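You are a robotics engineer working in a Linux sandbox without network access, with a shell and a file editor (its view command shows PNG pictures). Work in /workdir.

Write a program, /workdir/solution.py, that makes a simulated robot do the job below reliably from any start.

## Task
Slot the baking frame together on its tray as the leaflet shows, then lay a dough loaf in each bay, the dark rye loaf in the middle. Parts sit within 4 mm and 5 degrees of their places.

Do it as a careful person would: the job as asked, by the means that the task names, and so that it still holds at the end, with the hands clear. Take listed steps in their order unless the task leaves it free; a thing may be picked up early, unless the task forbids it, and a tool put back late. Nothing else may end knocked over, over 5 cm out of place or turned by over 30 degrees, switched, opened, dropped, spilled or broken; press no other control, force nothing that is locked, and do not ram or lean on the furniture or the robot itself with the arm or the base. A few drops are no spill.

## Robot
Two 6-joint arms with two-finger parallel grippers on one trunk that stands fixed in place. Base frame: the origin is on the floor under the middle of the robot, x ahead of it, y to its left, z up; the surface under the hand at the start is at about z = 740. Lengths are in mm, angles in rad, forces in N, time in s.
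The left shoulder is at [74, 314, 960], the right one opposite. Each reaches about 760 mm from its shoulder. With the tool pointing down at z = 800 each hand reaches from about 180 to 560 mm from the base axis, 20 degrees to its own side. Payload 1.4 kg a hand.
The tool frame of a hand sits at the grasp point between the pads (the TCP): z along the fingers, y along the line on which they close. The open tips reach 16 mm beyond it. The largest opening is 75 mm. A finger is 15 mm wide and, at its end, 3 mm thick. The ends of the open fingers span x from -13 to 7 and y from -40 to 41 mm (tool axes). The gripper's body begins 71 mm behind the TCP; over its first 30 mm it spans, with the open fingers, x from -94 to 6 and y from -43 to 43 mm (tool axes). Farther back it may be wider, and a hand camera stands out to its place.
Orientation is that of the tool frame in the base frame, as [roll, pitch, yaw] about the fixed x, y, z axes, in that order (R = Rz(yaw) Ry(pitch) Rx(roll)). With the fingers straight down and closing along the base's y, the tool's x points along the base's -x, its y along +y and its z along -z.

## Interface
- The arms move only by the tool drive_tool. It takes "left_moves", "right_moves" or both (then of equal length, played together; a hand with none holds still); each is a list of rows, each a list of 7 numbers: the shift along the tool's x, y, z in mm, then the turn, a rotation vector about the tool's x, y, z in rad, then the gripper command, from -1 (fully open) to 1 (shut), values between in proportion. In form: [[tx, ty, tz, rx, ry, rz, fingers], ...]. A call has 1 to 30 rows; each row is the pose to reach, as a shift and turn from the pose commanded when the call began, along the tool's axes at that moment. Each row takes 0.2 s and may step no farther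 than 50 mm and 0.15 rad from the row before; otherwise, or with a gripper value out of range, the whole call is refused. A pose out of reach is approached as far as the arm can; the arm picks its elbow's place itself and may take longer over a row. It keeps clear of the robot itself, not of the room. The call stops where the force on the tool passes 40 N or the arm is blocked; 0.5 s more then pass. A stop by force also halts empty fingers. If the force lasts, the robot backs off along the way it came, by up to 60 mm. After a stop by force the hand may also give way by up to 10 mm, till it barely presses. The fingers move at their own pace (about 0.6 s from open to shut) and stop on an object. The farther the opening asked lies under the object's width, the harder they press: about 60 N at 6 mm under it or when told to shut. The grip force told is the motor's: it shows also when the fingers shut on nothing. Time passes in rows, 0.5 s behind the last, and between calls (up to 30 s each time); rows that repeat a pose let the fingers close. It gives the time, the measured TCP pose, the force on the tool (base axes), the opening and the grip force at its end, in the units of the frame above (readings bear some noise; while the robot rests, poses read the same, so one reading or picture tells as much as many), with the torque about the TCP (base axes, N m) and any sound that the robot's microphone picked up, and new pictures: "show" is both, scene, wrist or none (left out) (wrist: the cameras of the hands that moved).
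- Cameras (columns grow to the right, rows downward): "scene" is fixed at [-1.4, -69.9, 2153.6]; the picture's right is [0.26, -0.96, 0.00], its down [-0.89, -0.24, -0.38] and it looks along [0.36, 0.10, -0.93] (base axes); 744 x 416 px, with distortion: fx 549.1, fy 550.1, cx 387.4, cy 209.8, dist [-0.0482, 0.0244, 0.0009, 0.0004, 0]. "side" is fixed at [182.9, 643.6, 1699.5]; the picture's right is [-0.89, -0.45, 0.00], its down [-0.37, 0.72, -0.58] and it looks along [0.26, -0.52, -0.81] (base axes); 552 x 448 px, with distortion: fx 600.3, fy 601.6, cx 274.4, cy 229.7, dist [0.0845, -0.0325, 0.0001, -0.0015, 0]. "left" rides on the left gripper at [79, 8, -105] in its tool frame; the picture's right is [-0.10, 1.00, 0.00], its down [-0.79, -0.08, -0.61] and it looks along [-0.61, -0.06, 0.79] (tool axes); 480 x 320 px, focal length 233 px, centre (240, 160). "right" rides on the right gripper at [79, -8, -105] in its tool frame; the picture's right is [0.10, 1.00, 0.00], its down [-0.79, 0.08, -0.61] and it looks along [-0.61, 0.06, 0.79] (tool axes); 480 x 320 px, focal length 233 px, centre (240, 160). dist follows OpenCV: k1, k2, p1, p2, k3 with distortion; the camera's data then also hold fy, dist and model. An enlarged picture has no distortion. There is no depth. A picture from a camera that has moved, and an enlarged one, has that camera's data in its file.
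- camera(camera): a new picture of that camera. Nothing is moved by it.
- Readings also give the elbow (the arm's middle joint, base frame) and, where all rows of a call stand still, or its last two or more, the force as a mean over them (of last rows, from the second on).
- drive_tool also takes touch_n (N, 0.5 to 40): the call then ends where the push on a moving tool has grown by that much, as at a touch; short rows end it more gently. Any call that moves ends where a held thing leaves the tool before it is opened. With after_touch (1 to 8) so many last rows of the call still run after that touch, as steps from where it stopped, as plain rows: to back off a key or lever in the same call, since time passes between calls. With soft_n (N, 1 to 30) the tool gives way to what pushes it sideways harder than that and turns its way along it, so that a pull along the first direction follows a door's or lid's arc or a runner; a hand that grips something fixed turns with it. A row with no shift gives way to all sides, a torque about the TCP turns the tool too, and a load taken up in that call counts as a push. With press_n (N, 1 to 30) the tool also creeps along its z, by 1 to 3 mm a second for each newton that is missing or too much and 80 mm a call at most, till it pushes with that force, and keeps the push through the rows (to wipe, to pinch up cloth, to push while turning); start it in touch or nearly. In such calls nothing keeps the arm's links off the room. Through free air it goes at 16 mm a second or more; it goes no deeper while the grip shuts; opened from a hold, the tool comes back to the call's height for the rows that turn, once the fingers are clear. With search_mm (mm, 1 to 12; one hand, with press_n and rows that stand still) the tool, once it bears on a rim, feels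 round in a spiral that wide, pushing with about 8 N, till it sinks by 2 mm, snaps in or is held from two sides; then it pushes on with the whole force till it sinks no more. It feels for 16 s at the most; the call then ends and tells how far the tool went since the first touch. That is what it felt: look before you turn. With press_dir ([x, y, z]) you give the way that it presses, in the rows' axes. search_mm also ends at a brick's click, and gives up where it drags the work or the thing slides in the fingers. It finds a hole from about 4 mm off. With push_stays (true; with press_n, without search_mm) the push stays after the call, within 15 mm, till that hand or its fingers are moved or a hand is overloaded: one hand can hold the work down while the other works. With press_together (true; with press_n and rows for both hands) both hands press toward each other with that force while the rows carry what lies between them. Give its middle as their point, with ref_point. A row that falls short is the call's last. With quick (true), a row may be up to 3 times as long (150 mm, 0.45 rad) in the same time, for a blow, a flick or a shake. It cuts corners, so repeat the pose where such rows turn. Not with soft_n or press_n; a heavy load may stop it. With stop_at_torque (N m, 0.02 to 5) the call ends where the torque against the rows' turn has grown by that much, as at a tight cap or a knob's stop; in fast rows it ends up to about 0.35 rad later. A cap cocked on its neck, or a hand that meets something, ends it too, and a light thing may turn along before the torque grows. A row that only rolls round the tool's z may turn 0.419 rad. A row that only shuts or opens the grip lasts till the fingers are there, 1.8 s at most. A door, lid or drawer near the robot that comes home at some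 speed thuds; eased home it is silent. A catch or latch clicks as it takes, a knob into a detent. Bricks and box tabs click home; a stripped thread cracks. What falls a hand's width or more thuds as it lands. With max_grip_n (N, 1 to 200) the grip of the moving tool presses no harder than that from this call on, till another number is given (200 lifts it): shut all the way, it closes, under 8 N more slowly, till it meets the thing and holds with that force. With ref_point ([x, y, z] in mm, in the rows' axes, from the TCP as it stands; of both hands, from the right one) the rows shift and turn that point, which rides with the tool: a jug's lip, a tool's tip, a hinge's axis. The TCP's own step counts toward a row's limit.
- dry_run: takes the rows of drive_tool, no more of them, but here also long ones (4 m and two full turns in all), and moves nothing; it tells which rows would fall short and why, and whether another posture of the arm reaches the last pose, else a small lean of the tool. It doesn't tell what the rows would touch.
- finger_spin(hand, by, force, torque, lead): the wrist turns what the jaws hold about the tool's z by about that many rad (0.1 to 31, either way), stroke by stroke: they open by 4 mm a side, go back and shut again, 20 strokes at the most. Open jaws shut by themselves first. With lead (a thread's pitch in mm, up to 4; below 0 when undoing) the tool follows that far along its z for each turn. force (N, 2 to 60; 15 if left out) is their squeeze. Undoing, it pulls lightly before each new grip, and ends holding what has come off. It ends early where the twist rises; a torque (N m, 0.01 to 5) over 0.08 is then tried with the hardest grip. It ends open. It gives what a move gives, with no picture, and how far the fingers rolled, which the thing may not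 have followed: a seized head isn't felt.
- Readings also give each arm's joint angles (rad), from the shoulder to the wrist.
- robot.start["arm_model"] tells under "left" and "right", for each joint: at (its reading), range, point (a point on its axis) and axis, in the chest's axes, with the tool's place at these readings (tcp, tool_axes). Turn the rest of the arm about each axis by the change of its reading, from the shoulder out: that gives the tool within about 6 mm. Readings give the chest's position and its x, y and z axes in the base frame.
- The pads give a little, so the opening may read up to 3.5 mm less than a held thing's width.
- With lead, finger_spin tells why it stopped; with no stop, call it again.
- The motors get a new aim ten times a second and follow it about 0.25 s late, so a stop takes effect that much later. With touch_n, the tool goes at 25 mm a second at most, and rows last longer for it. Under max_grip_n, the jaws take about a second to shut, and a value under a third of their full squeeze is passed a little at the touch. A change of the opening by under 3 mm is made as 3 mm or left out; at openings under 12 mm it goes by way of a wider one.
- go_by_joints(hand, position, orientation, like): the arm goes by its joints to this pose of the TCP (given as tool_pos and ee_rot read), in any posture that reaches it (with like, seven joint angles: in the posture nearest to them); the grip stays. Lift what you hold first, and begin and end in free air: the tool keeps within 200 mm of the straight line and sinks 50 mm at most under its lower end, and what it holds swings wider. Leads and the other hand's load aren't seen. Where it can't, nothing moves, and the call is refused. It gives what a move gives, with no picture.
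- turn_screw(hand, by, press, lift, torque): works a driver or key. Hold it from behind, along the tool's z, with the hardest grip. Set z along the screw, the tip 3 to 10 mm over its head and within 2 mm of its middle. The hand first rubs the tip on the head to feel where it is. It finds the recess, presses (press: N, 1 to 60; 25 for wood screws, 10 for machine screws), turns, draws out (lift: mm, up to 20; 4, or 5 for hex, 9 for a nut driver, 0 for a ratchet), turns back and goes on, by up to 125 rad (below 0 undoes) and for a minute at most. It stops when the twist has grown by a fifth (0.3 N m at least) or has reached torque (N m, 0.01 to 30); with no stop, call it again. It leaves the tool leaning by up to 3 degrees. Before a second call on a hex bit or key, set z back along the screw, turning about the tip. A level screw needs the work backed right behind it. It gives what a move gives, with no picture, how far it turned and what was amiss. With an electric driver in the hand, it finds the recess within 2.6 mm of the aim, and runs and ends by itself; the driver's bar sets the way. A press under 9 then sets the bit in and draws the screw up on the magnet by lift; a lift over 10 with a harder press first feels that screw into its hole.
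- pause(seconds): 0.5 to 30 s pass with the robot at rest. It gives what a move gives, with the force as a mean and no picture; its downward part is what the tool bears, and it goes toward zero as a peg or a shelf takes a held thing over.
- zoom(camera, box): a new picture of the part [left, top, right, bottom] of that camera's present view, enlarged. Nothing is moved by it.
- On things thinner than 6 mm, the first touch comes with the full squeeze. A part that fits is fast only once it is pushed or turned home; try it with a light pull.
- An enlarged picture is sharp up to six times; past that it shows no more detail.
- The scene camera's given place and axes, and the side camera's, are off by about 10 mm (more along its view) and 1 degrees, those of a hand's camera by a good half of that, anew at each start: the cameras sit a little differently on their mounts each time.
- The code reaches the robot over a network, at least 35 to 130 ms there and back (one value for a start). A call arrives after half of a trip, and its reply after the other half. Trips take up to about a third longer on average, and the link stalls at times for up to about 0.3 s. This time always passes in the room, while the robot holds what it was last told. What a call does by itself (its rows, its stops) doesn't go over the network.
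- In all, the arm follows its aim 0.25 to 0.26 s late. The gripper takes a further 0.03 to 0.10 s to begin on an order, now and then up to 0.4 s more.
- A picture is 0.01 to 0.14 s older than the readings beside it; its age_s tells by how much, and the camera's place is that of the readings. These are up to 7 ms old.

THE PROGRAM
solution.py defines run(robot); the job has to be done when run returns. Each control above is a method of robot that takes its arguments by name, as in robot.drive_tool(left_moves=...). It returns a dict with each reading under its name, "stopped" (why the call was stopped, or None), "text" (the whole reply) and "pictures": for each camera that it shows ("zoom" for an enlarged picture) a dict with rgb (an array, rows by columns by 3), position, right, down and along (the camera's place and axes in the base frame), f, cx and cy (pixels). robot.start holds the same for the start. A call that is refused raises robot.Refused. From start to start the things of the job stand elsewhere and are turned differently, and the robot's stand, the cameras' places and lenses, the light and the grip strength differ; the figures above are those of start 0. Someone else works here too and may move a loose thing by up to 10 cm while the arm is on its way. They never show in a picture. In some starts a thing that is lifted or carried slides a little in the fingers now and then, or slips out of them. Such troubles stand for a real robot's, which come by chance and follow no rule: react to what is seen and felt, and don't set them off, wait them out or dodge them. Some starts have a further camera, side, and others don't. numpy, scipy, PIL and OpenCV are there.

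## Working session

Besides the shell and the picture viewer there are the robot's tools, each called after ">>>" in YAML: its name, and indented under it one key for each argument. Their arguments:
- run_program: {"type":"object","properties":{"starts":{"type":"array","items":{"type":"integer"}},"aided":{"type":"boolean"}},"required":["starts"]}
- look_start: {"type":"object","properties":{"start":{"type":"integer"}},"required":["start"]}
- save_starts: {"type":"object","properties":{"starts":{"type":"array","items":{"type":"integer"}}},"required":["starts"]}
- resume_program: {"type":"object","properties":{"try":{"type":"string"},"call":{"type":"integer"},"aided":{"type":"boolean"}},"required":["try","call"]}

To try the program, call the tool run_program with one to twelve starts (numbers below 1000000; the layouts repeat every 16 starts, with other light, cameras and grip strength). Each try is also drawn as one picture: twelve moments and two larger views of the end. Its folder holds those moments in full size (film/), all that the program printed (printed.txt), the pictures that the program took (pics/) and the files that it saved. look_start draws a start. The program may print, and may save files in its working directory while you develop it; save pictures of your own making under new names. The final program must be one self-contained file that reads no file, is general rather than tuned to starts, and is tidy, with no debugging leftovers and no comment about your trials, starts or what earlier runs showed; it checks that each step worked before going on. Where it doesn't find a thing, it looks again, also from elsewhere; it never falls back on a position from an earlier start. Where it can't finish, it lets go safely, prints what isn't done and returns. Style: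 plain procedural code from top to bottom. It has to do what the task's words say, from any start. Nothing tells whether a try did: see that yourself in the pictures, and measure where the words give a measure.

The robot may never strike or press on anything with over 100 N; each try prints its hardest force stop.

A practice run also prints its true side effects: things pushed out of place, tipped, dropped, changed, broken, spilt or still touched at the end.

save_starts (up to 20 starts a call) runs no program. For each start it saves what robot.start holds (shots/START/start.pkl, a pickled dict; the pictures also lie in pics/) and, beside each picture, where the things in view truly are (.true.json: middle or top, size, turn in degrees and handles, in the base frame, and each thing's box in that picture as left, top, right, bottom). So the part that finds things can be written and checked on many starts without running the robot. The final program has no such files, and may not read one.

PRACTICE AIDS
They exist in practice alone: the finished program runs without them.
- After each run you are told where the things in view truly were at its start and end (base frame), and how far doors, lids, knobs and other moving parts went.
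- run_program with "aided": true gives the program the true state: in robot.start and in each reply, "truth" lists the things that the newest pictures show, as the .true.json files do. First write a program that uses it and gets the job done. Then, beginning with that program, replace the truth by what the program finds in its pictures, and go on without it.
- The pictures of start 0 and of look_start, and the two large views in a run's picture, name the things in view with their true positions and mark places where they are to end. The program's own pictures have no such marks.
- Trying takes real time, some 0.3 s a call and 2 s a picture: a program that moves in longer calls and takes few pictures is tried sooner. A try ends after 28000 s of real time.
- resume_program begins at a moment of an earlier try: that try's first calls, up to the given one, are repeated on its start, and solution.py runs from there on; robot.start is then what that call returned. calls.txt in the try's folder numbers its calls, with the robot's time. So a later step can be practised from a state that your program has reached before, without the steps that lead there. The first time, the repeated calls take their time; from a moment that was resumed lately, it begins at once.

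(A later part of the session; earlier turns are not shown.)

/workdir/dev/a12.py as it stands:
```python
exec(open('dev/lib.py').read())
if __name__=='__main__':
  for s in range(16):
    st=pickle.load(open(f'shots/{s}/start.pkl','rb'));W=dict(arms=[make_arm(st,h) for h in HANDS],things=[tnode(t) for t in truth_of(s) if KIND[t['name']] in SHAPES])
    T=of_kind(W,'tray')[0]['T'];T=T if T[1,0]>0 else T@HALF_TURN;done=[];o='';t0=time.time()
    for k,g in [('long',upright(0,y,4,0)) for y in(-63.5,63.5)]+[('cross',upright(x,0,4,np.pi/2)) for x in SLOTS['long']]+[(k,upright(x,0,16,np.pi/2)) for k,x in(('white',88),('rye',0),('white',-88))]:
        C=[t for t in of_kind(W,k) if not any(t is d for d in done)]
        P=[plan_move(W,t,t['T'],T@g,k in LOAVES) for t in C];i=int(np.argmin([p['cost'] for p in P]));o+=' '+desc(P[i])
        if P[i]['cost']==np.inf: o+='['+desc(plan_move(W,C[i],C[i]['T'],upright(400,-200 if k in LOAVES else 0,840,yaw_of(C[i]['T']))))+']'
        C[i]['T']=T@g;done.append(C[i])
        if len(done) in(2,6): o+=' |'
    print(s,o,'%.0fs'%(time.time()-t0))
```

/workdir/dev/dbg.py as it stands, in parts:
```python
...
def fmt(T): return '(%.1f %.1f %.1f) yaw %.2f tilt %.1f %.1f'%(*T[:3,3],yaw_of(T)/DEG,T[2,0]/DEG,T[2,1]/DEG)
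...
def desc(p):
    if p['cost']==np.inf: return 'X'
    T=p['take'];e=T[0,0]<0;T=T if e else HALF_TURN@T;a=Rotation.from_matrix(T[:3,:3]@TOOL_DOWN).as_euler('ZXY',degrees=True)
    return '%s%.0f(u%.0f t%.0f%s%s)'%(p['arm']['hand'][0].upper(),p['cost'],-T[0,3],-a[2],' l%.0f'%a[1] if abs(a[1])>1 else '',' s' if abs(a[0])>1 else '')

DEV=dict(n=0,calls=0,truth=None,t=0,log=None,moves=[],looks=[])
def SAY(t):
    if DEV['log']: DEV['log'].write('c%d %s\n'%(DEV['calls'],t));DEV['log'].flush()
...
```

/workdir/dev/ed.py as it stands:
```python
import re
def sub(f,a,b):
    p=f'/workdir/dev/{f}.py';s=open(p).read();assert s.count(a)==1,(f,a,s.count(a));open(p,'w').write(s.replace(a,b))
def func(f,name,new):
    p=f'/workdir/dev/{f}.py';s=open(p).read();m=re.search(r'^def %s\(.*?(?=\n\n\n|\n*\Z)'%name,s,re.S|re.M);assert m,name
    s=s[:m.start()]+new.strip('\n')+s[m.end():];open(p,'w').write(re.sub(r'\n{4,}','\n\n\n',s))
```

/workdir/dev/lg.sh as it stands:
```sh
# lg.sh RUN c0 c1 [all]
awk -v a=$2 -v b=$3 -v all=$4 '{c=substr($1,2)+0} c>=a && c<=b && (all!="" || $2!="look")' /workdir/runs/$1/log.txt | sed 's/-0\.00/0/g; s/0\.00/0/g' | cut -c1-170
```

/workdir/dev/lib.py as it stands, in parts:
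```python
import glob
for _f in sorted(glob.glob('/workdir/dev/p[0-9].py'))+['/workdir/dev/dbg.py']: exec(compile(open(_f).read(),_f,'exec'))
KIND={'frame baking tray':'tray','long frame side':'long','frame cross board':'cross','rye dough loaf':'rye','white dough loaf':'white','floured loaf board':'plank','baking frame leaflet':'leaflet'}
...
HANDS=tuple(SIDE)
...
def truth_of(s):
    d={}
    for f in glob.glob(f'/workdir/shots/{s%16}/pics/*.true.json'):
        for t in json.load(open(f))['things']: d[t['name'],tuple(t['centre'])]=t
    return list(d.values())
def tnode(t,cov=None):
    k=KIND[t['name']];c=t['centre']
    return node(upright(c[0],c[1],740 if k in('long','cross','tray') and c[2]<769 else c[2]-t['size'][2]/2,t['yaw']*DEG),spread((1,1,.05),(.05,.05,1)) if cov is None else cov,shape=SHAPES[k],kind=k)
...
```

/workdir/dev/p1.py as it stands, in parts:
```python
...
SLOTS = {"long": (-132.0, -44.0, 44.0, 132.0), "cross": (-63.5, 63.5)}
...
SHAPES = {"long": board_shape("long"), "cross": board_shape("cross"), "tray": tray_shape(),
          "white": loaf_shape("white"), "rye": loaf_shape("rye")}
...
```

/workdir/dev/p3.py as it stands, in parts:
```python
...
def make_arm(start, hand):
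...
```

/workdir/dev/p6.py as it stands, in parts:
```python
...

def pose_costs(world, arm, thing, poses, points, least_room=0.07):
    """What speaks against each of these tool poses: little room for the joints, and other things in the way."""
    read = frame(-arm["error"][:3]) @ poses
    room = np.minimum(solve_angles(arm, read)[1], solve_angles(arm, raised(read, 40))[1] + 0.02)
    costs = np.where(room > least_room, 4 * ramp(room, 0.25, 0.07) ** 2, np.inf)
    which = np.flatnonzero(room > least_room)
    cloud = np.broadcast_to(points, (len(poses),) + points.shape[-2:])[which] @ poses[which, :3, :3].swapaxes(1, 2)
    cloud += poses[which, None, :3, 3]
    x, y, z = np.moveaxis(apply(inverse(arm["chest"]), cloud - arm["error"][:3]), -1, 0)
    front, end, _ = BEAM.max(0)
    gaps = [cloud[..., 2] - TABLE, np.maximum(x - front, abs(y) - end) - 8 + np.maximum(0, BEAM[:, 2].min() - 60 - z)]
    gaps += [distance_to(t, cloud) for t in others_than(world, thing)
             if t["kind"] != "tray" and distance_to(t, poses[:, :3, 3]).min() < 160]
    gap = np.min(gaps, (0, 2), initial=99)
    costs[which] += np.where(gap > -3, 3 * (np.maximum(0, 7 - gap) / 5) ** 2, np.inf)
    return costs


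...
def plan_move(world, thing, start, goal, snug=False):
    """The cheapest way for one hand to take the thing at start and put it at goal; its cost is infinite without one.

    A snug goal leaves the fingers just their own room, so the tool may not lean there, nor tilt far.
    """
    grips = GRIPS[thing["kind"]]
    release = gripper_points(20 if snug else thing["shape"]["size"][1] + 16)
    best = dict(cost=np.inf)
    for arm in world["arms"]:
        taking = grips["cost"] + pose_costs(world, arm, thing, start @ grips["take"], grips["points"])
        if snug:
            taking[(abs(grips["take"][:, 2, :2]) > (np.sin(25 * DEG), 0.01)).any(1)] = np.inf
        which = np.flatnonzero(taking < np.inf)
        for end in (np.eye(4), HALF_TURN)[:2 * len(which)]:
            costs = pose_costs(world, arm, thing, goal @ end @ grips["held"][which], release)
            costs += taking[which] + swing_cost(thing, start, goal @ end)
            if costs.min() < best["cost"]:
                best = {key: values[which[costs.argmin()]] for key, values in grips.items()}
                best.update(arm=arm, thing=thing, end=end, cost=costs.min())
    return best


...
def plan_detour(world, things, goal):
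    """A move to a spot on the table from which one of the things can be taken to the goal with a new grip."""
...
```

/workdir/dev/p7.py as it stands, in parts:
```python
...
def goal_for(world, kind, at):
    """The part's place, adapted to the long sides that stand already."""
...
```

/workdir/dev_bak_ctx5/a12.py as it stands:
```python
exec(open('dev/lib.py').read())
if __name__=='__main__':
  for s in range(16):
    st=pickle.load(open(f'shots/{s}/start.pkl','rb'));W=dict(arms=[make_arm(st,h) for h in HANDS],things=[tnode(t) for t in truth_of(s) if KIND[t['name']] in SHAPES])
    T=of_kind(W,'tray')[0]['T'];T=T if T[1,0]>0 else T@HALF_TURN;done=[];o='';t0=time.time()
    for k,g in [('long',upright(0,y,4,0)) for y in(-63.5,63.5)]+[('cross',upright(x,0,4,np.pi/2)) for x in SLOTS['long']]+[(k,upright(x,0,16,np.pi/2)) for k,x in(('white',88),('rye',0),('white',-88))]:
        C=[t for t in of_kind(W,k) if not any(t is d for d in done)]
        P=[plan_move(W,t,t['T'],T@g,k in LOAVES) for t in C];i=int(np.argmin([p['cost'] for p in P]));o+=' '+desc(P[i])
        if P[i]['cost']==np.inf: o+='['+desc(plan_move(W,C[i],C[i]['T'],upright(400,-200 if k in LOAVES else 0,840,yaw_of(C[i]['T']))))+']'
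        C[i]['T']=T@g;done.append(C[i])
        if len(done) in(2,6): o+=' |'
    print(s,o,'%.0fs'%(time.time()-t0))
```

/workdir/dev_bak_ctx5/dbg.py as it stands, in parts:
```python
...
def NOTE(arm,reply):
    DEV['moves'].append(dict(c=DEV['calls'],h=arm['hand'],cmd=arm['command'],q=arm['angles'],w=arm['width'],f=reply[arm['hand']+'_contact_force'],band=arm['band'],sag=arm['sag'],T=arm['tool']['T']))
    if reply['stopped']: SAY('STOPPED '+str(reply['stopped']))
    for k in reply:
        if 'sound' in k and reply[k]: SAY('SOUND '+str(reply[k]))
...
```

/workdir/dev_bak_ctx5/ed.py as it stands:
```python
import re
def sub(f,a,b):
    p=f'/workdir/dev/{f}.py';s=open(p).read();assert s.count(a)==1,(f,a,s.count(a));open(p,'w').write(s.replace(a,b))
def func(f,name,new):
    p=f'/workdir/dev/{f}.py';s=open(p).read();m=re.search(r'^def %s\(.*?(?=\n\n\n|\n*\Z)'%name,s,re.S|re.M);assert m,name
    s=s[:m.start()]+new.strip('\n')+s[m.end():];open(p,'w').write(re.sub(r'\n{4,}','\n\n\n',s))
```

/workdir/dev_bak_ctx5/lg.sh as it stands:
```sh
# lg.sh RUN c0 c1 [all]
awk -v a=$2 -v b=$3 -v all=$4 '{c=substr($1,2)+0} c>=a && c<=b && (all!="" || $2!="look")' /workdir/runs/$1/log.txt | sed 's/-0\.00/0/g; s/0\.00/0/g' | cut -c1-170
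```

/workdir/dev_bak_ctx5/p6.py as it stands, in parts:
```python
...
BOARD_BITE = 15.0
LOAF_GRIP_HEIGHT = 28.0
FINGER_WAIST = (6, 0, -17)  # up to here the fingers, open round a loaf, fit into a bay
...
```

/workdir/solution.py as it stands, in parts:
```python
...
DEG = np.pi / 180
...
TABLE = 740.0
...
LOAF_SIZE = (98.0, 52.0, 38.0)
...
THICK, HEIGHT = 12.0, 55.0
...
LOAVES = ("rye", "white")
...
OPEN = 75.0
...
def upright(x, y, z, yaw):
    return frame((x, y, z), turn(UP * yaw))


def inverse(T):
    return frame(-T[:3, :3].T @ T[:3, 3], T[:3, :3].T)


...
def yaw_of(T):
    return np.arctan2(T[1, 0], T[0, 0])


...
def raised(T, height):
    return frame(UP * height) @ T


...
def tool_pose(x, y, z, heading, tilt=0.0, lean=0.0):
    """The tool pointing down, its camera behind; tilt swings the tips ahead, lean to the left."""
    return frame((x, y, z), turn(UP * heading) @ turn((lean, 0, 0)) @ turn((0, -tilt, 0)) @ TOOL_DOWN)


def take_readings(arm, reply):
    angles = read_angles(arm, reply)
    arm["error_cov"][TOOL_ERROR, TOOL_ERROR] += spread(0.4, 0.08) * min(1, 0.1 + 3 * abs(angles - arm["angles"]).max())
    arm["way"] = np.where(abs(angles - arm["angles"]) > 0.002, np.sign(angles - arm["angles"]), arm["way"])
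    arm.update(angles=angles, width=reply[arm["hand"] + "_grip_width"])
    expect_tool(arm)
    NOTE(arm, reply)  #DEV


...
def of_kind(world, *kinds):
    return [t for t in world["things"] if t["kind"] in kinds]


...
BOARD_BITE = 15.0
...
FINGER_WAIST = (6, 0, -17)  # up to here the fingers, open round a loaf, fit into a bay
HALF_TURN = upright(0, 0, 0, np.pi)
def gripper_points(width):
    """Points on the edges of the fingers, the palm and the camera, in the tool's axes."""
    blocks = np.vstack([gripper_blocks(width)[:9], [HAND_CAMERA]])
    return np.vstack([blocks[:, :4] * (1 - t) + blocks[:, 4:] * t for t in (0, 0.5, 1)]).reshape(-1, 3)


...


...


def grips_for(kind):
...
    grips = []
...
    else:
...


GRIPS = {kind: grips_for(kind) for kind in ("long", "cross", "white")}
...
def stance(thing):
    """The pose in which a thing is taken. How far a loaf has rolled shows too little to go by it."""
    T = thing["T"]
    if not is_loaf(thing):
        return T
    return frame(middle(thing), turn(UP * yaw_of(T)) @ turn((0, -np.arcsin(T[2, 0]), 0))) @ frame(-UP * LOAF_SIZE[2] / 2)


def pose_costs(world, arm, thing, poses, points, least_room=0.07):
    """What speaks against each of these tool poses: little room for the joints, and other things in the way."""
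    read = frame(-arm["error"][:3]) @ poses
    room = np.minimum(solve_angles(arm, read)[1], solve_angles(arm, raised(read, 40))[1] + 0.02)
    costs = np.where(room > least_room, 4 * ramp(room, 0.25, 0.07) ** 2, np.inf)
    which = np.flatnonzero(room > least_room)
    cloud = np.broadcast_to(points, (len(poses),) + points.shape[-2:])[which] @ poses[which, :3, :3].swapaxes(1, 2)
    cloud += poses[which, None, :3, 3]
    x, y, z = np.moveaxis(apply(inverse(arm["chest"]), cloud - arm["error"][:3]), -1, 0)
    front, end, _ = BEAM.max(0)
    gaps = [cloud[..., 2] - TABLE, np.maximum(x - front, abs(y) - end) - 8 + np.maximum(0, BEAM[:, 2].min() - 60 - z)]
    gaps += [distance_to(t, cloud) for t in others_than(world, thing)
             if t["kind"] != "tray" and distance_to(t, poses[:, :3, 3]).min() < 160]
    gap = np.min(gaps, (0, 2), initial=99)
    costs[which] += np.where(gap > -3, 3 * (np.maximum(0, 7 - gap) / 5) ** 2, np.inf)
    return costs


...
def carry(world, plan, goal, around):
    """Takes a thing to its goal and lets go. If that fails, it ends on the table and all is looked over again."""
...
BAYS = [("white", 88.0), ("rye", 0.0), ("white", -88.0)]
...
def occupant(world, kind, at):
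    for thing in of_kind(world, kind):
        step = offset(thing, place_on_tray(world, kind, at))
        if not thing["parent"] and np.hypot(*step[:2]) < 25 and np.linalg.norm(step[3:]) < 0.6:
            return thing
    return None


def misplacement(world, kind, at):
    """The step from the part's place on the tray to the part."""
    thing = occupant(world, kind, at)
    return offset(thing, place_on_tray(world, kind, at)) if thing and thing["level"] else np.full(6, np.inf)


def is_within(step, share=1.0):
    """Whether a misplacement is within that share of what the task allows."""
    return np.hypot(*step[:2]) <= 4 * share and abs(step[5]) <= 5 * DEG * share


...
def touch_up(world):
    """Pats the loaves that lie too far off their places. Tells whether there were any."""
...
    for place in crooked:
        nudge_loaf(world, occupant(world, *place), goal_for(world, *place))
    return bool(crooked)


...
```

```bash
cd /workdir
cat > dev/build.sh <<'EOF'
cd /workdir; if [ "$1" = final ]; then cat dev/p[0-9].py | grep -v '#DEV' > solution.py; else cat dev/p[0-9].py dev/dbg.py > solution.py; fi; [ "$1" = exp ] && cat dev/exp.py >> solution.py; python -c "import solution" && wc -l solution.py
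EOF
cat > /tmp/e4.py <<'EOF'
exec(open('/workdir/dev/ed.py').read())
func('p6','grips_for','''
def board_grip(offset, tilt, lean):
    """The tool in a board's axes before and after the fingers shut; they swing the board into their own plane."""
    height = HEIGHT - BOARD_BITE
    return dict(take=tool_pose(-offset, 0, height * np.cos(lean) + 7 * abs(np.sin(lean)), 0, tilt, lean),
                held=tool_pose(-offset, 0, height, 0, tilt), opening=THICK / np.cos(lean) + 31 * abs(np.tan(lean)) + 14)


def loaf_grip(offset, tilt, lean, skew):
    """The tool in a loaf's axes before and after the fingers shut, with their tips just under its belly."""
    height = LOAF_TIPS + 16 * np.cos(tilt) * np.cos(lean) + max(0, 30 * abs(np.sin(lean)) - LOAF_TIPS)
    held = tool_pose(-offset - 12 * np.sin(tilt), (LOAF_SIZE[2] / 2 - height) * np.tan(lean), height, 0, tilt, lean)
    return dict(take=upright(0, 0, 0, skew) @ held, held=held, opening=60.0 if lean else OPEN)


def grips_for(kind):
    """The ways to take such a thing, from either end, and what speaks against each."""
    tilts = np.array([0, 8, 16, 24, 32, 39, 45, -8, -16]) * DEG
    grips = []
    if kind in LOAVES:
        twists = [(lean * DEG, 0) for lean in range(-36, 37, 6)] + [(0, skew * DEG) for skew in (-20, -10, 10, 20)]
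        for offset, tilt, (lean, skew) in itertools.product((4, 10, 16, -10), tilts, twists):
            cost = ((offset - 4) / 6) ** 2 + (tilt / 0.35) ** 2 + abs(lean) / 0.07 + abs(skew) / 0.15
            grips.append(dict(loaf_grip(offset, tilt, lean, skew), cost=cost))
    else:
        offsets = (0, 20, -20, 70, 105) if kind == "long" else (20, 5, -15, -35, 40)
        for offset, tilt, lean in itertools.product(offsets, tilts, np.arange(-42, 43, 6) * DEG):
            cost = ((offset - offsets[0]) / 35) ** 2 + (tilt / 0.35) ** 2 + abs(lean) / 0.07 + 8 * (abs(lean) > 0.7)
            grips.append(dict(board_grip(offset, tilt, lean), cost=cost))
    grips += [dict(grip, take=HALF_TURN @ grip["take"], held=HALF_TURN @ grip["held"]) for grip in grips]
    table = {key: np.array([grip[key] for grip in grips]) for key in grips[0]}
    return dict(table, points=np.array([gripper_points(opening) for opening in table["opening"]]))
''')
sub('p6','LOAF_GRIP_HEIGHT = 28.0','LOAF_TIPS = 12.0')
sub('p6','raised(read, 78))[1] + 0.02','raised(read, 40))[1] + 0.02')
sub('p7','''    crooked = [place for place in BAYS if not is_within(misplacement(world, *place), 0.85)]''','''    crooked = [bay for bay in BAYS if occupant(world, *bay) and not is_within(misplacement(world, *bay), 0.85)]''')
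sub('p4','''    take_readings(arm, reply)
    if not reply["stopped"] and''','''    take_readings(arm, reply)
    if reply["stopped"]: SAY("STOPPED " + reply["stopped"][:75])  #DEV
    if not reply["stopped"] and''')
s=open('/workdir/dev/dbg.py').read().replace("""    if reply['stopped']: SAY('STOPPED '+str(reply['stopped']))\n""","");open('/workdir/dev/dbg.py','w').write(s)
EOF
python /tmp/e4.py; cat > dev/exp.py <<'EOF'

def calibrate_arm(world, arm, _c=calibrate_arm):
    if arm['hand']=='right': _c(world, arm)
def assemble(world):
    arm=world['arms'][1]
    for spec in [(4,45,0,0),(16,39,0,0),(4,39,0,20),(10,45,0,20),(16,39,0,20),(4,0,24,0),(4,8,36,0),(4,16,30,0),(24,39,0,0)]:
        o,t,l,s=spec;best=None
        for thing in of_kind(world,*LOAVES):
            for sl,ss,end in itertools.product((1,-1),(1,-1),(np.eye(4),HALF_TURN)):
                g=loaf_grip(o,t*DEG,sl*l*DEG,ss*s*DEG);g=dict(g,take=end@g['take'],held=end@g['held'],points=gripper_points(g['opening']),arm=arm,thing=thing,end=np.eye(4))
                g['cost']=pose_costs(world,arm,thing,(stance(thing)@g['take'])[None],g['points'])[0]
                if g['cost']<(best['cost'] if best else np.inf): best=g
        SAY('== exp %s %s'%(spec,best and desc(best)+fmt(best['thing']['T'])))
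        if best:
            home=stance(best['thing']);home=upright(*home[:2,3],TABLE+12*(home[2,3]>TABLE+4),yaw_of(home@best['take']@inverse(best['held'])))
            carry(world,best,lambda:home,[])
EOF
sh dev/build.sh exp && python dev/a12.py
```

```text
1784 solution.py
0  L6(u-20 t-16 l-18) L9(u20 t16 l30) | L2(u40 t24) L0(u40 t8) L0(u20 t-0) L0(u20 t-0) | R9(u21 t24) R1(u7 t16) X[R6(u12 t45 s)] 1s
1  R1(u20 t8) R6(u20 t32 l-12) | R0(u20 t8) L2(u40 t24) L0(u20 t8) L0(u20 t-0) | R0(u4 t-0) R0(u4 t-0) R2(u9 t24) 1s
2  R6(u-0 t32 l-12) R11(u20 t16 l-36) | L4(u40 t32) L1(u40 t8) L0(u20 t-0) L0(u20 t-0) | R2(u9 t24) R0(u6 t8) X[R9(u12 t45 s)] 1s
3  R1(u-0 t-8) R6(u-0 t-0 l24) | R2(u40 t24) R3(u20 t32) L0(u40 t8) L0(u20 t-0) | R0(u4 t-0) R0(u4 t-0) R2(u9 t24) 1s
4  L0(u-0 t8) L0(u-0 t8) | L4(u-15 t24) L0(u20 t-0) L0(u20 t-0) L1(u-15 t-8) | R0(u4 t-0) R0(u4 t-0) R0(u4 t-0) 1s
5  R4(u20 t24 l-6) R9(u20 t32 l-24) | L4(u20 t39) L1(u40 t8) L0(u20 t-0) L1(u20 t16) | R1(u7 t16) R0(u4 t-0) R0(u4 t-0) 1s
6  R4(u-20 t-16 l12) R9(u20 t16 l-30) | R3(u40 t24 l6) L4(u40 t32) L1(u20 t16) L0(u20 t8) | R1(u7 t16) R0(u6 t8) X[R5(u2 t-8 l-12)] 0s
7  R2(u-20 t-16) L7(u20 t24 l18) | L7(u20 t45) L0(u20 t8) L0(u20 t-0) L0(u20 t-0) | R0(u4 t-0) R0(u4 t-0) R2(u1 t-16) 1s
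8  L3(u20 t24 l6) L5(u-0 t24 l12) | L1(u20 t16) L0(u20 t-0) L0(u20 t-0) L0(u20 t-0) | R9(u21 t24) L1(u6 t8) R0(u4 t-0) 1s
9  R17(u20 t45 l-36) L15(u20 t32 l36) | L1(u40 t16) L1(u40 t8) L0(u20 t8) L0(u20 t8) | X[R4(u12 t39)] R9(u21 t24) X[R4(u12 t39)] 1s
10  R1(u20 t8) R4(u20 t16 l-12) | L4(u20 t32) L0(u20 t8) L0(u20 t-0) L0(u20 t-0) | R0(u6 t8) R0(u4 t-0) R0(u4 t-0) 1s
11  R0(u-0 t-0) R3(u-0 t24 l-6) | R3(u-15 t24) L0(u5 t8) L0(u20 t-0) L0(u20 t-8) | R0(u4 t-0) X[R13(u-12 t-8 l6)] R0(u4 t-0) 1s
12  R8(u20 t24 l-24) R11(u20 t24 l-36) | R8(u20 t45 l12) L4(u40 t32) L1(u40 t16) L0(u20 t8) | R2(u9 t24) R0(u6 t8) X[R9(u7 t16 l-30)] 0s
13  R0(u-0 t8) R4(u-0 t16 l-12) | R1(u5 t16) L2(u5 t16) L0(u20 t-0) L0(u20 t-0) | R0(u6 t8) R0(u2 t-8) R8(u1 t-16 s) 1s
14  L5(u-0 t16 l18) L11(u20 t32 l30) | L1(u40 t16) L0(u20 t-0) L0(u20 t8) L0(u40 t8) | X[R0(u4 t-0)] R1(u7 t16) R3(u9 t24 s) 1s
15  R5(u20 t24 l-12) R9(u20 t16 l-30) | R6(u20 t45) L2(u40 t24) L1(u20 t16) L0(u20 t8) | R2(u9 t24) R0(u4 t-0) X[R4(u12 t39)] 1s
```

```bash
cd /workdir && cat >> dev/exp.py <<'EOF'
_trials=assemble
def assemble(world):
    far=max(of_kind(world,*LOAVES),key=lambda t:t['T'][0,3])
    if abs(np.sin(yaw_of(far['T'])))<0.45: return _trials(world)
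    for _ in range(4):
        far=max(of_kind(world,*LOAVES),key=lambda t:t['T'][0,3])
        if far['T'][0,3]<660: break
        plan=plan_detour(world,[far],raised(goal_for(world,'white',-88),12));SAY("== detour %s %s" % (desc(plan), fmt(far['T'])))
        if plan['cost']<np.inf: carry(world,plan,lambda:plan['spot'],[])
    _trials(world)
EOF
sh dev/build.sh exp
```

```text
1794 solution.py
```

>>> run_program:
  starts: [41,50,44]
  aided: true

```text
start 41: the program ran to its end; ended at 436 s after 267 calls; force stops 0; side effects: none; picture: runs/014_start41/film.png
truly, at the start (base frame, mm): frame baking tray middle [492.0, 57.0, 748.0], turned -101.0 degrees; long frame side middle [659.0, 72.0, 767.0], turned -90.0 degrees; long frame side middle [704.0, 71.0, 767.0], turned -92.0 degrees; frame cross board middle [480.0, 270.0, 767.0], turned 0.0 degrees; frame cross board middle [557.0, 330.0, 767.0], turned -13.0 degrees; frame cross board middle [550.0, 382.0, 767.0], turned 3.0 degrees; frame cross board middle [469.0, 433.0, 767.0], turned 9.0 degrees; rye dough loaf middle [433.0, -232.0, 771.0], turned -126.0 degrees; white dough loaf middle [661.0, -195.0, 771.0], turned 7.0 degrees; white dough loaf middle [680.0, -320.0, 771.0], turned 17.0 degrees; floured loaf board middle [559.0, -260.0, 746.0], turned -98.0 degrees
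truly, at the end (base frame, mm): frame baking tray middle [492.0, 57.0, 748.0], turned -101.0 degrees; long frame side middle [659.0, 72.0, 767.0], turned -90.0 degrees; long frame side middle [704.0, 71.0, 767.0], turned -92.0 degrees; frame cross board middle [480.0, 270.0, 767.0], turned 0.0 degrees; frame cross board middle [557.0, 330.0, 767.0], turned -13.0 degrees; frame cross board middle [550.0, 382.0, 767.0], turned 3.0 degrees; frame cross board middle [469.0, 433.0, 767.0], turned 9.0 degrees; rye dough loaf middle [427.0, -227.0, 771.0], turned -125.0 degrees; white dough loaf middle [515.0, -212.0, 771.0], turned -152.0 degrees; white dough loaf middle [613.0, -369.0, 767.0], turned 23.0 degrees
Not in place: the long side -64 mm from the tray's middle; the long side +64 mm from the tray's middle; the cross board -132 mm from the tray's middle; the cross board -44 mm from the tray's middle; the cross board +44 mm from the tray's middle; the cross board +132 mm from the tray's middle; the white loaf +88 mm from the tray's middle; the rye loaf +0 mm from the tray's middle; the white loaf -88 mm from the tray's middle.
calls 267 real 359

start 50: the program ran to its end; ended at 431 s after 245 calls; force stops 0; side effects: none; picture: runs/014_start50/film.png
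truly, at the start (base frame, mm): frame baking tray middle [434.0, 7.0, 748.0], turned -87.0 degrees; long frame side middle [586.0, -40.0, 767.0], turned -96.0 degrees; long frame side middle [665.0, -44.0, 767.0], turned -77.0 degrees; frame cross board middle [525.0, 231.0, 767.0], turned -11.0 degrees; frame cross board middle [493.0, 283.0, 767.0], turned 6.0 degrees; frame cross board middle [489.0, 346.0, 767.0], turned -7.0 degrees; frame cross board middle [490.0, 427.0, 767.0], turned -22.0 degrees; rye dough loaf middle [411.0, -289.0, 771.0], turned 58.0 degrees; white dough loaf middle [531.0, -311.0, 771.0], turned -92.0 degrees; white dough loaf middle [712.0, -313.0, 759.0], turned 133.0 degrees; floured loaf board middle [531.0, -311.0, 746.0], turned -87.0 degrees
truly, at the end (base frame, mm): frame baking tray middle [434.0, 7.0, 748.0], turned -87.0 degrees; long frame side middle [587.0, -33.0, 767.0], turned -96.0 degrees; long frame side middle [665.0, -44.0, 767.0], turned -77.0 degrees; frame cross board middle [525.0, 231.0, 767.0], turned -11.0 degrees; frame cross board middle [493.0, 283.0, 767.0], turned 6.0 degrees; frame cross board middle [489.0, 346.0, 767.0], turned -7.0 degrees; frame cross board middle [490.0, 427.0, 767.0], turned -22.0 degrees; rye dough loaf middle [404.0, -290.0, 771.0], turned 96.0 degrees; white dough loaf middle [564.0, -239.0, 771.0], turned 67.0 degrees; white dough loaf middle [712.0, -313.0, 759.0], turned 133.0 degrees
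Not in place: the long side -64 mm from the tray's middle; the long side +64 mm from the tray's middle; the cross board -132 mm from the tray's middle; the cross board -44 mm from the tray's middle; the cross board +44 mm from the tray's middle; the cross board +132 mm from the tray's middle; the white loaf +88 mm from the tray's middle; the rye loaf +0 mm from the tray's middle; the white loaf -88 mm from the tray's middle.
calls 245 real 339

start 44: the program ran to its end; ended at 393 s after 258 calls; force stops 0; side effects: none; picture: runs/014_start44/film.png
truly, at the start (base frame, mm): frame baking tray middle [478.0, -84.0, 748.0], turned -97.0 degrees; long frame side middle [646.0, -115.0, 767.0], turned -95.0 degrees; long frame side middle [690.0, -92.0, 767.0], turned -90.0 degrees; frame cross board middle [544.0, 129.0, 767.0], turned -2.0 degrees; frame cross board middle [565.0, 178.0, 767.0], turned 2.0 degrees; frame cross board middle [604.0, 248.0, 767.0], turned -5.0 degrees; frame cross board middle [513.0, 339.0, 767.0], turned 25.0 degrees; rye dough loaf middle [392.0, -478.0, 765.0], turned -80.0 degrees; white dough loaf middle [456.0, -341.0, 771.0], turned -77.0 degrees; white dough loaf middle [694.0, -362.0, 767.0], turned -107.0 degrees; floured loaf board middle [541.0, -398.0, 746.0], turned -84.0 degrees
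truly, at the end (base frame, mm): frame baking tray middle [478.0, -84.0, 748.0], turned -97.0 degrees; long frame side middle [646.0, -115.0, 767.0], turned -95.0 degrees; long frame side middle [690.0, -92.0, 767.0], turned -90.0 degrees; frame cross board middle [544.0, 129.0, 767.0], turned -2.0 degrees; frame cross board middle [565.0, 178.0, 767.0], turned 2.0 degrees; frame cross board middle [604.0, 248.0, 767.0], turned -5.0 degrees; frame cross board middle [513.0, 339.0, 767.0], turned 25.0 degrees; rye dough loaf middle [367.0, -514.0, 759.0], turned 108.0 degrees; white dough loaf middle [460.0, -342.0, 771.0], turned -32.0 degrees; white dough loaf middle [696.0, -362.0, 766.0], turned -105.0 degrees
Not in place: the long side -64 mm from the tray's middle; the long side +64 mm from the tray's middle; the cross board -132 mm from the tray's middle; the cross board -44 mm from the tray's middle; the cross board +44 mm from the tray's middle; the cross board +132 mm from the tray's middle; the white loaf +88 mm from the tray's middle; the rye loaf +0 mm from the tray's middle; the white loaf -88 mm from the tray's middle.
calls 258 real 332
```

```bash
cd /workdir && for r in 41 50 44; do echo $r; sh dev/lg.sh 014_start$r 0 999 | cut -c1-82 | sed 's/stopped in row/row/; s/(right hand): the held thing.*//' | awk '/==/{printf "\n"} {printf "%s; ", $0}'; done
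```

```text
41

c19 == exp (4, 45, 0, 0) R0(u12 t45)(678.0 -314.6 748.1) yaw 18.82 tilt -0.2 -0.9; c29 grip miss 1.7; c35 in hand [3.1 0.1 -1.1 | -0.02 -0.30 -1.37] w44.2; c46 left at [-2.3 -1.2 0.0 | -10.69 -2.53 2.63]; 
c46 == exp (16, 39, 0, 0) R0(u24 t39)(676.1 -316.1 752.0) yaw 21.67 tilt 2.3 -10.7; c56 grip miss 0.9; c62 stray white 20/98 -> 28/87 [8.7 0.0 12.0 | -0.01 -12.01 5.24]; c62 in hand [2.0 -0.1 -2.1 | 0.01 0.84 0.63] w44.9; c66 stray white 19/89 -> 30/118 [4.6 0.0 -12.5 | -0.01 -10.55 -0.26]; c72 SEARCH; c77 lost white 0.21 12/95; 
c77 == exp (4, 39, 0, 20) R0(u11 t39 s)(656.7 -191.1 751.8) yaw 8.34 tilt 2.6 -1.1; c86 grip miss 1.7; c88 STOPPED row 10 ; c88 DROPPED width 19.8; c89 SEARCH; 
c96 == exp (10, 45, 0, 20) R0(u17 t45 s)(428.5 -224.2 744.8) yaw 56.13 tilt 2.7 4.; c107 grip miss 1.6; c109 STOPPED row 9 ; c109 DROPPED width 26.4; c111 SEARCH; 
c118 == exp (16, 39, 0, 20) R0(u22 t39 s)(629.7 -342.5 748.6) yaw 35.73 tilt 4.0 0; c130 grip miss 2.7; c132 STOPPED row 12 ; c132 DROPPED width 18.5; c133 SEARCH; 
c139 == exp (4, 0, 24, 0) R2(u4 t-0 l24)(422.0 -226.2 744.5) yaw 53.32 tilt 3.8 1.; c149 grip miss 2.2; c155 in hand [0.9 1.1 -3.1 | -0.20 2.33 -1.69] w44.6; c166 left at [0.5 -1.4 2.1 | -8.06 -1.05 1.06]; 
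c166 == exp (4, 8, 36, 0) R0(u6 t8 l-36)(423.7 -226.8 754.1) yaw 54.45 tilt 1.0 -8; c175 grip miss 1.5; c181 in hand [-0.2 -0.3 0.4 | 0.03 1.69 0.81] w44.2; c192 left at [0.4 0.2 0.1 | 1.93 -0.94 -1.46]; 
c192 == exp (4, 16, 30, 0) R0(u7 t16 l30)(421.6 -224.7 752.1) yaw 52.98 tilt 0.9 1; c205 grip miss 3.4; c211 in hand [-1.0 0.6 -2.2 | -0.12 0.98 -4.30] w44.9; c222 left at [-0.6 -3.2 2.5 | -9.98 -2.25 3.09]; 
c222 == exp (24, 39, 0, 0) R0(u32 t39)(652.4 -190.8 750.8) yaw 27.16 tilt 2.0 -2.8; c230 grip miss 1.6; c236 stray white 28/108 -> 47/129 [-3.0 -0.1 1.8 | -0.08 -20.90 5.30]; c236 in hand [-6.8 -0.4 -3.1 | 0.07 -24.82 6.97] w43.9; c236 PUT FAILED; c243 stray white 47/154 -> 54/164 [2.9 0.0 -4.9 | -0.01 -9.89 -1.31]; c243 in hand [-2.7 0.1 -3.4 | -0.10 -24.94 7.80] w43.9; c243 PUT FAILED; c247 stray white 48/158 -> 66/169 [0.1 0.1 -4.7 | 0.01 -14.50 -5.55]; c247 in hand [-0.5 0.3 -8.0 | 2.21 -40.31 2.81] w43.9; c247 PUT FAILED; c254 set aside inf (651.7 -190.2 751.4) yaw 28.14 tilt 0.0 0.0; c258 stray white 58/172 -> 65/173 [3.0 0.1 -5.8 | -0.02 -3.00 2.37]; c258 in hand [6.0 0.6 -5.8 | 1.82 -36.47 3.62] w43.9; c261 SEARCH; c267 FINAL l(inf inf inf) l(inf inf inf) c(inf inf inf) c(inf inf inf) c(inf inf i; 50

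c21 == detour X (701.5 -320.2 744.7) yaw 134.46 tilt 0.9 -1.8; 
c25 == detour X (701.5 -320.2 744.7) yaw 134.46 tilt 0.9 -1.8; 
c29 == detour X (701.5 -320.2 744.7) yaw 134.46 tilt 0.9 -1.8; 
c33 == detour X (701.5 -320.2 744.7) yaw 134.46 tilt 0.9 -1.8; 
c33 == exp (4, 45, 0, 0) R0(u12 t45)(399.7 -298.1 746.8) yaw 69.66 tilt -2.1 -0.3; c43 grip miss 1.0; c49 in hand [0.4 -0.6 -1.9 | 0.11 3.38 -2.03] w45.7; c60 left at [-0.5 -0.4 -4.3 | -8.12 4.92 -0.22]; 
c60 == exp (16, 39, 0, 0) R0(u24 t39)(523.0 -323.0 749.9) yaw 86.18 tilt -2.7 -1.1; c71 grip miss 2.1; c77 stray white 41/148 -> 41/150 [2.5 0.1 1.1 | -0.01 -2.16 0.40]; c77 in hand [-2.0 -0.0 2.9 | 0.01 1.68 0.37] w43.9; c81 stray white 35/148 -> 46/139 [-2.5 0.0 4.3 | 0 -10.13 1.16]; c88 SEARCH; c94 lost white 0.15 12/86; 
c94 == exp (4, 39, 0, 20) R0(u11 t39 s)(399.5 -299.3 747.8) yaw 70.51 tilt -2.0 -7; c105 grip miss 0.9; c107 STOPPED row 8 ; c107 PUT FAILED; c110 DROPPED width 0.0; c111 SEARCH; 
c117 == exp (10, 45, 0, 20) R0(u17 t45 s)(552.3 -253.2 747.1) yaw 77.85 tilt 1.2 -; c126 grip miss 1.4; c128 STOPPED row 6 ; c128 DROPPED width 24.1; c130 SEARCH; 
c136 == exp (16, 39, 0, 20) R0(u22 t39 s)(399.3 -299.8 745.6) yaw 80.29 tilt -3.4 ; c145 grip miss 1.2; c147 STOPPED row 7 ; c147 DROPPED width 19.8; c149 SEARCH; 
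c155 == exp (4, 0, 24, 0) R0(u4 t-0 l24)(398.0 -296.2 748.0) yaw 91.04 tilt 1.0 1.; c163 grip miss 1.6; c169 in hand [-2.8 -0.3 -1.8 | 0.05 -2.15 -3.01] w43.9; c180 left at [0.0 0.2 -3.0 | 2.02 9.24 2.38]; 
c180 == exp (4, 8, 36, 0) R0(u6 t8 l-36)(398.2 -296.1 749.0) yaw 93.60 tilt -9.2 2; c190 grip miss 1.1; c196 in hand [1.6 0.0 2.2 | -0.02 -4.56 1.28] w43.2; c207 left at [-1.9 2.5 -2.5 | -4.61 4.35 -0.23]; 
c207 == exp (4, 16, 30, 0) R0(u7 t16 l-30)(396.6 -298.2 749.5) yaw 93.20 tilt -4.3; c215 grip miss 1.5; c221 in hand [4.3 -0.2 0.9 | 0.02 -3.06 -0.99] w44.3; c232 left at [-3.9 -2.1 -2.9 | -4.10 4.70 1.89]; 
c232 == exp (24, 39, 0, 0) R0(u32 t39)(561.2 -254.2 748.5) yaw 66.09 tilt -0.3 0.3; c239 SEARCH; c245 FINAL l(inf inf inf) l(inf inf inf) c(inf inf inf) c(inf inf inf) c(inf inf i; 44

c21 == detour X (692.0 -356.2 746.2) yaw 71.95 tilt -1.8 1.5; 
c25 == detour X (692.0 -356.2 746.2) yaw 71.95 tilt -1.8 1.5; 
c29 == detour X (692.0 -356.2 746.2) yaw 71.95 tilt -1.8 1.5; 
c33 == detour X (692.0 -356.2 746.2) yaw 71.95 tilt -1.8 1.5; 
c33 == exp (4, 45, 0, 0) R0(u12 t45)(455.8 -331.8 746.4) yaw 101.72 tilt -1.4 2.6; c42 grip miss 1.4; c48 in hand [-0.4 -0.3 -0.0 | 0.07 0.77 0.85] w47.8; c59 left at [-0.4 -0.8 -0.3 | -3.26 -1.07 -0.98]; 
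c59 == exp (16, 39, 0, 0) R0(u24 t39)(457.6 -331.8 751.7) yaw 100.78 tilt 1.1 -3.2; c69 grip miss 1.9; c75 in hand [3.1 0.7 -0.8 | -0.24 -17.00 -9.29] w44.2; c86 left at [-4.0 -3.8 -0.1 | 1.54 -1.33 8.62]; 
c86 == exp (4, 39, 0, 20) R0(u11 t39 s)(461.0 -335.2 751.9) yaw 109.38 tilt 1.4 1.; c97 grip miss 1.5; c99 STOPPED row 10 ; c99 DROPPED width 19.4; c100 SEARCH; 
c106 == exp (10, 45, 0, 20) R0(u17 t45 s)(390.1 -465.2 745.7) yaw 99.25 tilt -1.4 ; c118 grip miss 2.6; c120 STOPPED row 8 ; c120 DROPPED width 19.4; c122 SEARCH; 
c128 == exp (16, 39, 0, 20) R0(u22 t39 s)(457.6 -334.4 748.6) yaw 128.98 tilt -2.4; c138 grip miss 1.2; c140 STOPPED row 8 ; c140 DROPPED width 23.5; c142 SEARCH; 
c148 == exp (4, 0, 24, 0) R0(u4 t-0 l24)(458.0 -340.7 747.1) yaw 137.82 tilt 1.0 -; c161 grip miss 2.8; c167 in hand [-0.7 -0.3 -1.4 | 0.06 3.08 -4.24] w45.4; c178 left at [3.4 -2.8 -0.5 | -6.64 -0.13 2.56]; 
c178 == exp (4, 8, 36, 0) R0(u6 t8 l36)(457.2 -336.5 751.5) yaw 140.38 tilt -0.0 -; c191 grip miss 4.5; c197 in hand [0.6 -0.3 -0.8 | 0.03 0.27 -4.70] w43.0; c208 left at [0.3 -4.2 -0.9 | -2.50 1.20 3.83]; 
c208 == exp (4, 16, 30, 0) R0(u7 t16 l30)(458.2 -334.8 751.1) yaw 144.18 tilt -1.3; c222 grip miss 5.6; c228 in hand [-2.1 -0.6 0.1 | 0.06 5.92 -4.93] w44.9; c239 left at [2.0 -4.9 -0.3 | -2.79 0.56 1.77]; 
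c239 == exp (24, 39, 0, 0) R0(u32 t39)(388.6 -463.1 746.5) yaw 97.76 tilt -3.4 0.0; c249 grip miss 1.6; c251 STOPPED row 14 ; c251 DROPPED width 16.8; c252 SEARCH; c258 FINAL l(inf inf inf) l(inf inf inf) c(inf inf inf) c(inf inf inf) c(inf inf i; 
```

```bash
cd /workdir
cat > /tmp/e5.py <<'EOF'
exec(open('/workdir/dev/ed.py').read())
func('p6','loaf_grip','''
def loaf_grip(offset, tilt, lean):
    """The tool in a loaf's axes, with the fingertips just under its belly."""
    height = LOAF_TIPS + 16 * np.cos(tilt) * np.cos(lean) + max(0, 30 * abs(np.sin(lean)) - LOAF_TIPS)
    pose = tool_pose(-offset - 12 * np.sin(tilt), (LOAF_SIZE[2] / 2 - height) * np.tan(lean), height, 0, tilt, lean)
    return dict(take=pose, held=pose, opening=60.0 if lean else 70.0)
''')
func('p6','grips_for','''
def grips_for(kind):
    """The ways to take such a thing, from either end, and what speaks against each."""
    offsets = {"long": (0, 20, -20, 70, 105), "cross": (20, 5, -15, -35, 40)}.get(kind, (4, 9, -3))
    tilts, leans = np.array([0, 8, 16, 24, 32, 39, 45, -8, -16, -24]) * DEG, np.arange(-42, 43, 6) * DEG
    grips = []
    for offset, tilt, lean in itertools.product(offsets, tilts, leans):
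        grip = (loaf_grip if kind in LOAVES else board_grip)(offset, tilt, lean)
        grip["points"] = gripper_points(grip["opening"])
        grip["cost"] = (((offset - offsets[0]) / (4 if kind in LOAVES else 35)) ** 2 + (tilt / 0.35) ** 2
                        + abs(lean) / 0.07 + 8 * (abs(lean) > 0.7))
        grips += [grip, dict(grip, take=HALF_TURN @ grip["take"], held=HALF_TURN @ grip["held"])]
    return {key: np.array([grip[key] for grip in grips]) for key in grips[0]}
''')
sub('p6','''def pose_costs(world, arm, thing, poses, points, least_room=0.07):
    """What speaks against each of these tool poses: little room for the joints, and other things in the way."""''','''def pose_costs(world, arm, thing, poses, points, least_room=0.07, lift=30):
    """What speaks against each tool pose: little room for the joints, there or that much higher, and things near."""''')
sub('p6','raised(read, 40))[1] + 0.02','raised(read, lift))[1] + 0.02')
sub('p6','''grips["held"][which], release)''','''grips["held"][which], release, lift=65)''')
EOF
python /tmp/e5.py; cat > dev/a12.py <<'EOF'
exec(open('dev/lib.py').read())
if __name__=='__main__':
  for s in map(int,sys.argv[2:] or range(16)):
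    st=pickle.load(open(f'shots/{s}/start.pkl','rb'));W=dict(arms=[make_arm(st,h) for h in HANDS],things=[tnode(t) for t in truth_of(s) if KIND[t['name']] in SHAPES])
    for a in W['arms']: a['error'][0]=float(sys.argv[1])
    T=of_kind(W,'tray')[0]['T'];T=T if T[1,0]>0 else T@HALF_TURN;done=[];o='';t0=time.time()
    for k,g in [('long',upright(0,y,4,0)) for y in(-63.5,63.5)]+[('cross',upright(x,0,4,np.pi/2)) for x in SLOTS['long']]+[(k,upright(x,0,16,np.pi/2)) for k,x in(('white',88),('rye',0),('white',-88))]:
        C=[t for t in of_kind(W,k) if not any(t is d for d in done)]
        P=[plan_move(W,t,t['T'],T@g,k in LOAVES) for t in C];i=int(np.argmin([p['cost'] for p in P]));o+=' '+(desc(P[i]) if P[i]['cost']>7 else '.')
        if P[i]['cost']==np.inf: o+='['+desc(min((plan_move(W,C[i],C[i]['T'],upright(x,-200 if k in LOAVES else 0,840,y)) for x in(350,500) for y in (0,yaw_of(C[i]['T']))),key=lambda p:p['cost']))+']'
        C[i]['T']=T@g;done.append(C[i])
        if len(done) in(2,6): o+=' |'
    print(s,o,'%.0fs'%(time.time()-t0))
EOF
python dev/a12.py -18; python dev/a12.py 18 4 6 7 11 12 13; cat dev/b9.py
```

```text
0  L9(u-20 t-24 l-24) L10(u20 t24 l30) | . . . . | X[R1(u7 t16)] . X[R10(u12 t45 l6)] 1s
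1  . . | . . . . | . . X[R3(u10 t32)] 1s
2  R7(u20 t39 l-12) R14(u20 t24 l-36) | . . . . | . . X[R22(u12 t45 l18)] 1s
3  . . | . . . . | . . . 1s
4  . . | . . . . | . . . 1s
5  . R10(u20 t24 l-30) | . . . . | . . . 1s
6  . R10(u20 t24 l-30) | . . . . | . . X[R8(u1 t-16 l-12)] 0s
7  . R8(u-20 t-24 l18) | R8(u20 t39 l12) . . . | . . R8(u1 t-16) 1s
8  . . | . . . . | X[R0(u4 t-0)] . . 1s
9  R20(u70 t45 l-36) L29(u20 t32 l42) | . . . . | X[R4(u12 t39)] X[R0(u4 t-0)] X[R5(u12 t45)] 1s
10  . . | . . . . | . . . 1s
11  . . | . . . . | . R11(u4 t-0) . 1s
12  R9(u-20 t-16 l24) R14(u20 t32 l-36) | R10(u20 t45 l18) . . . | . . X[R10(u4 t-0 l36)] 0s
13  . . | . . . . | . . . 1s
14  . L12(u20 t32 l36) | . . . . | X[R0(u4 t-0)] . X[R3(u10 t32)] 1s
15  . R10(u20 t24 l-30) | . . . . | . . X[R5(u12 t45)] 0s
4  . . | L8(u5 t-8) . . . | . . . 1s
6  . R7(u20 t16 l-24) | . . . . | . . X[R3(u1 t-16 l-6)] 1s
7  . . | . . . . | . . . 1s
11  . . | . . . . | . X[X] . 1s
12  . R10(u20 t24 l-30) | R7(u20 t45 l6) . . . | . . X[R8(u6 t8 l-30)] 0s
13  . . | . . . . | . . X[R8(u4 t-0 l-18)] 1s
exec(open('/workdir/dev/lib.py').read())
import functools
callpics=functools.lru_cache(None)(callpics)
S=[]
for run in sys.argv[1:]:
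    M,L=pickle.load(open(run+'/log.pkl','rb'))
    for l in L:
        held=[i for i,(k,T,h) in enumerate(l['things']) if k in LOAVES and h]
        if not held or not l['truth'] or len(l['cams'])<2: continue
        views,things=relook(run,l['c']);t=things[held[0]]
        d=[]
        for o in things:
            u=[middle(o)-u['centre'] for u in l['truth'] if KIND.get(u['name'])==o['kind'] and np.linalg.norm(middle(o)-u['centre'])<42]
            if u and o['kind'] in LENGTH: d.append(u[0]*(1,1,0))
        if len(d)<4: continue
        d=np.median(d,0);tr=[u for u in l['truth'] if KIND.get(u['name'])==t['kind'] and np.linalg.norm(middle(t)-d-u['centre'])<25]
        for v in views: v['image']=v['image'].astype(np.float16)
        w=[m['w'] for m in M if m['c']<l['c']][-1]
        S.append((run,l['c'],t['kind'],t['T'],views,[(o['kind'],o['T']) for o in things if o is not t],tr[0]['centre']+d if tr else np.full(3,np.nan),l['tool'],w))
print(len(S));pickle.dump(S,open('/tmp/heldset.pkl','wb'))
```

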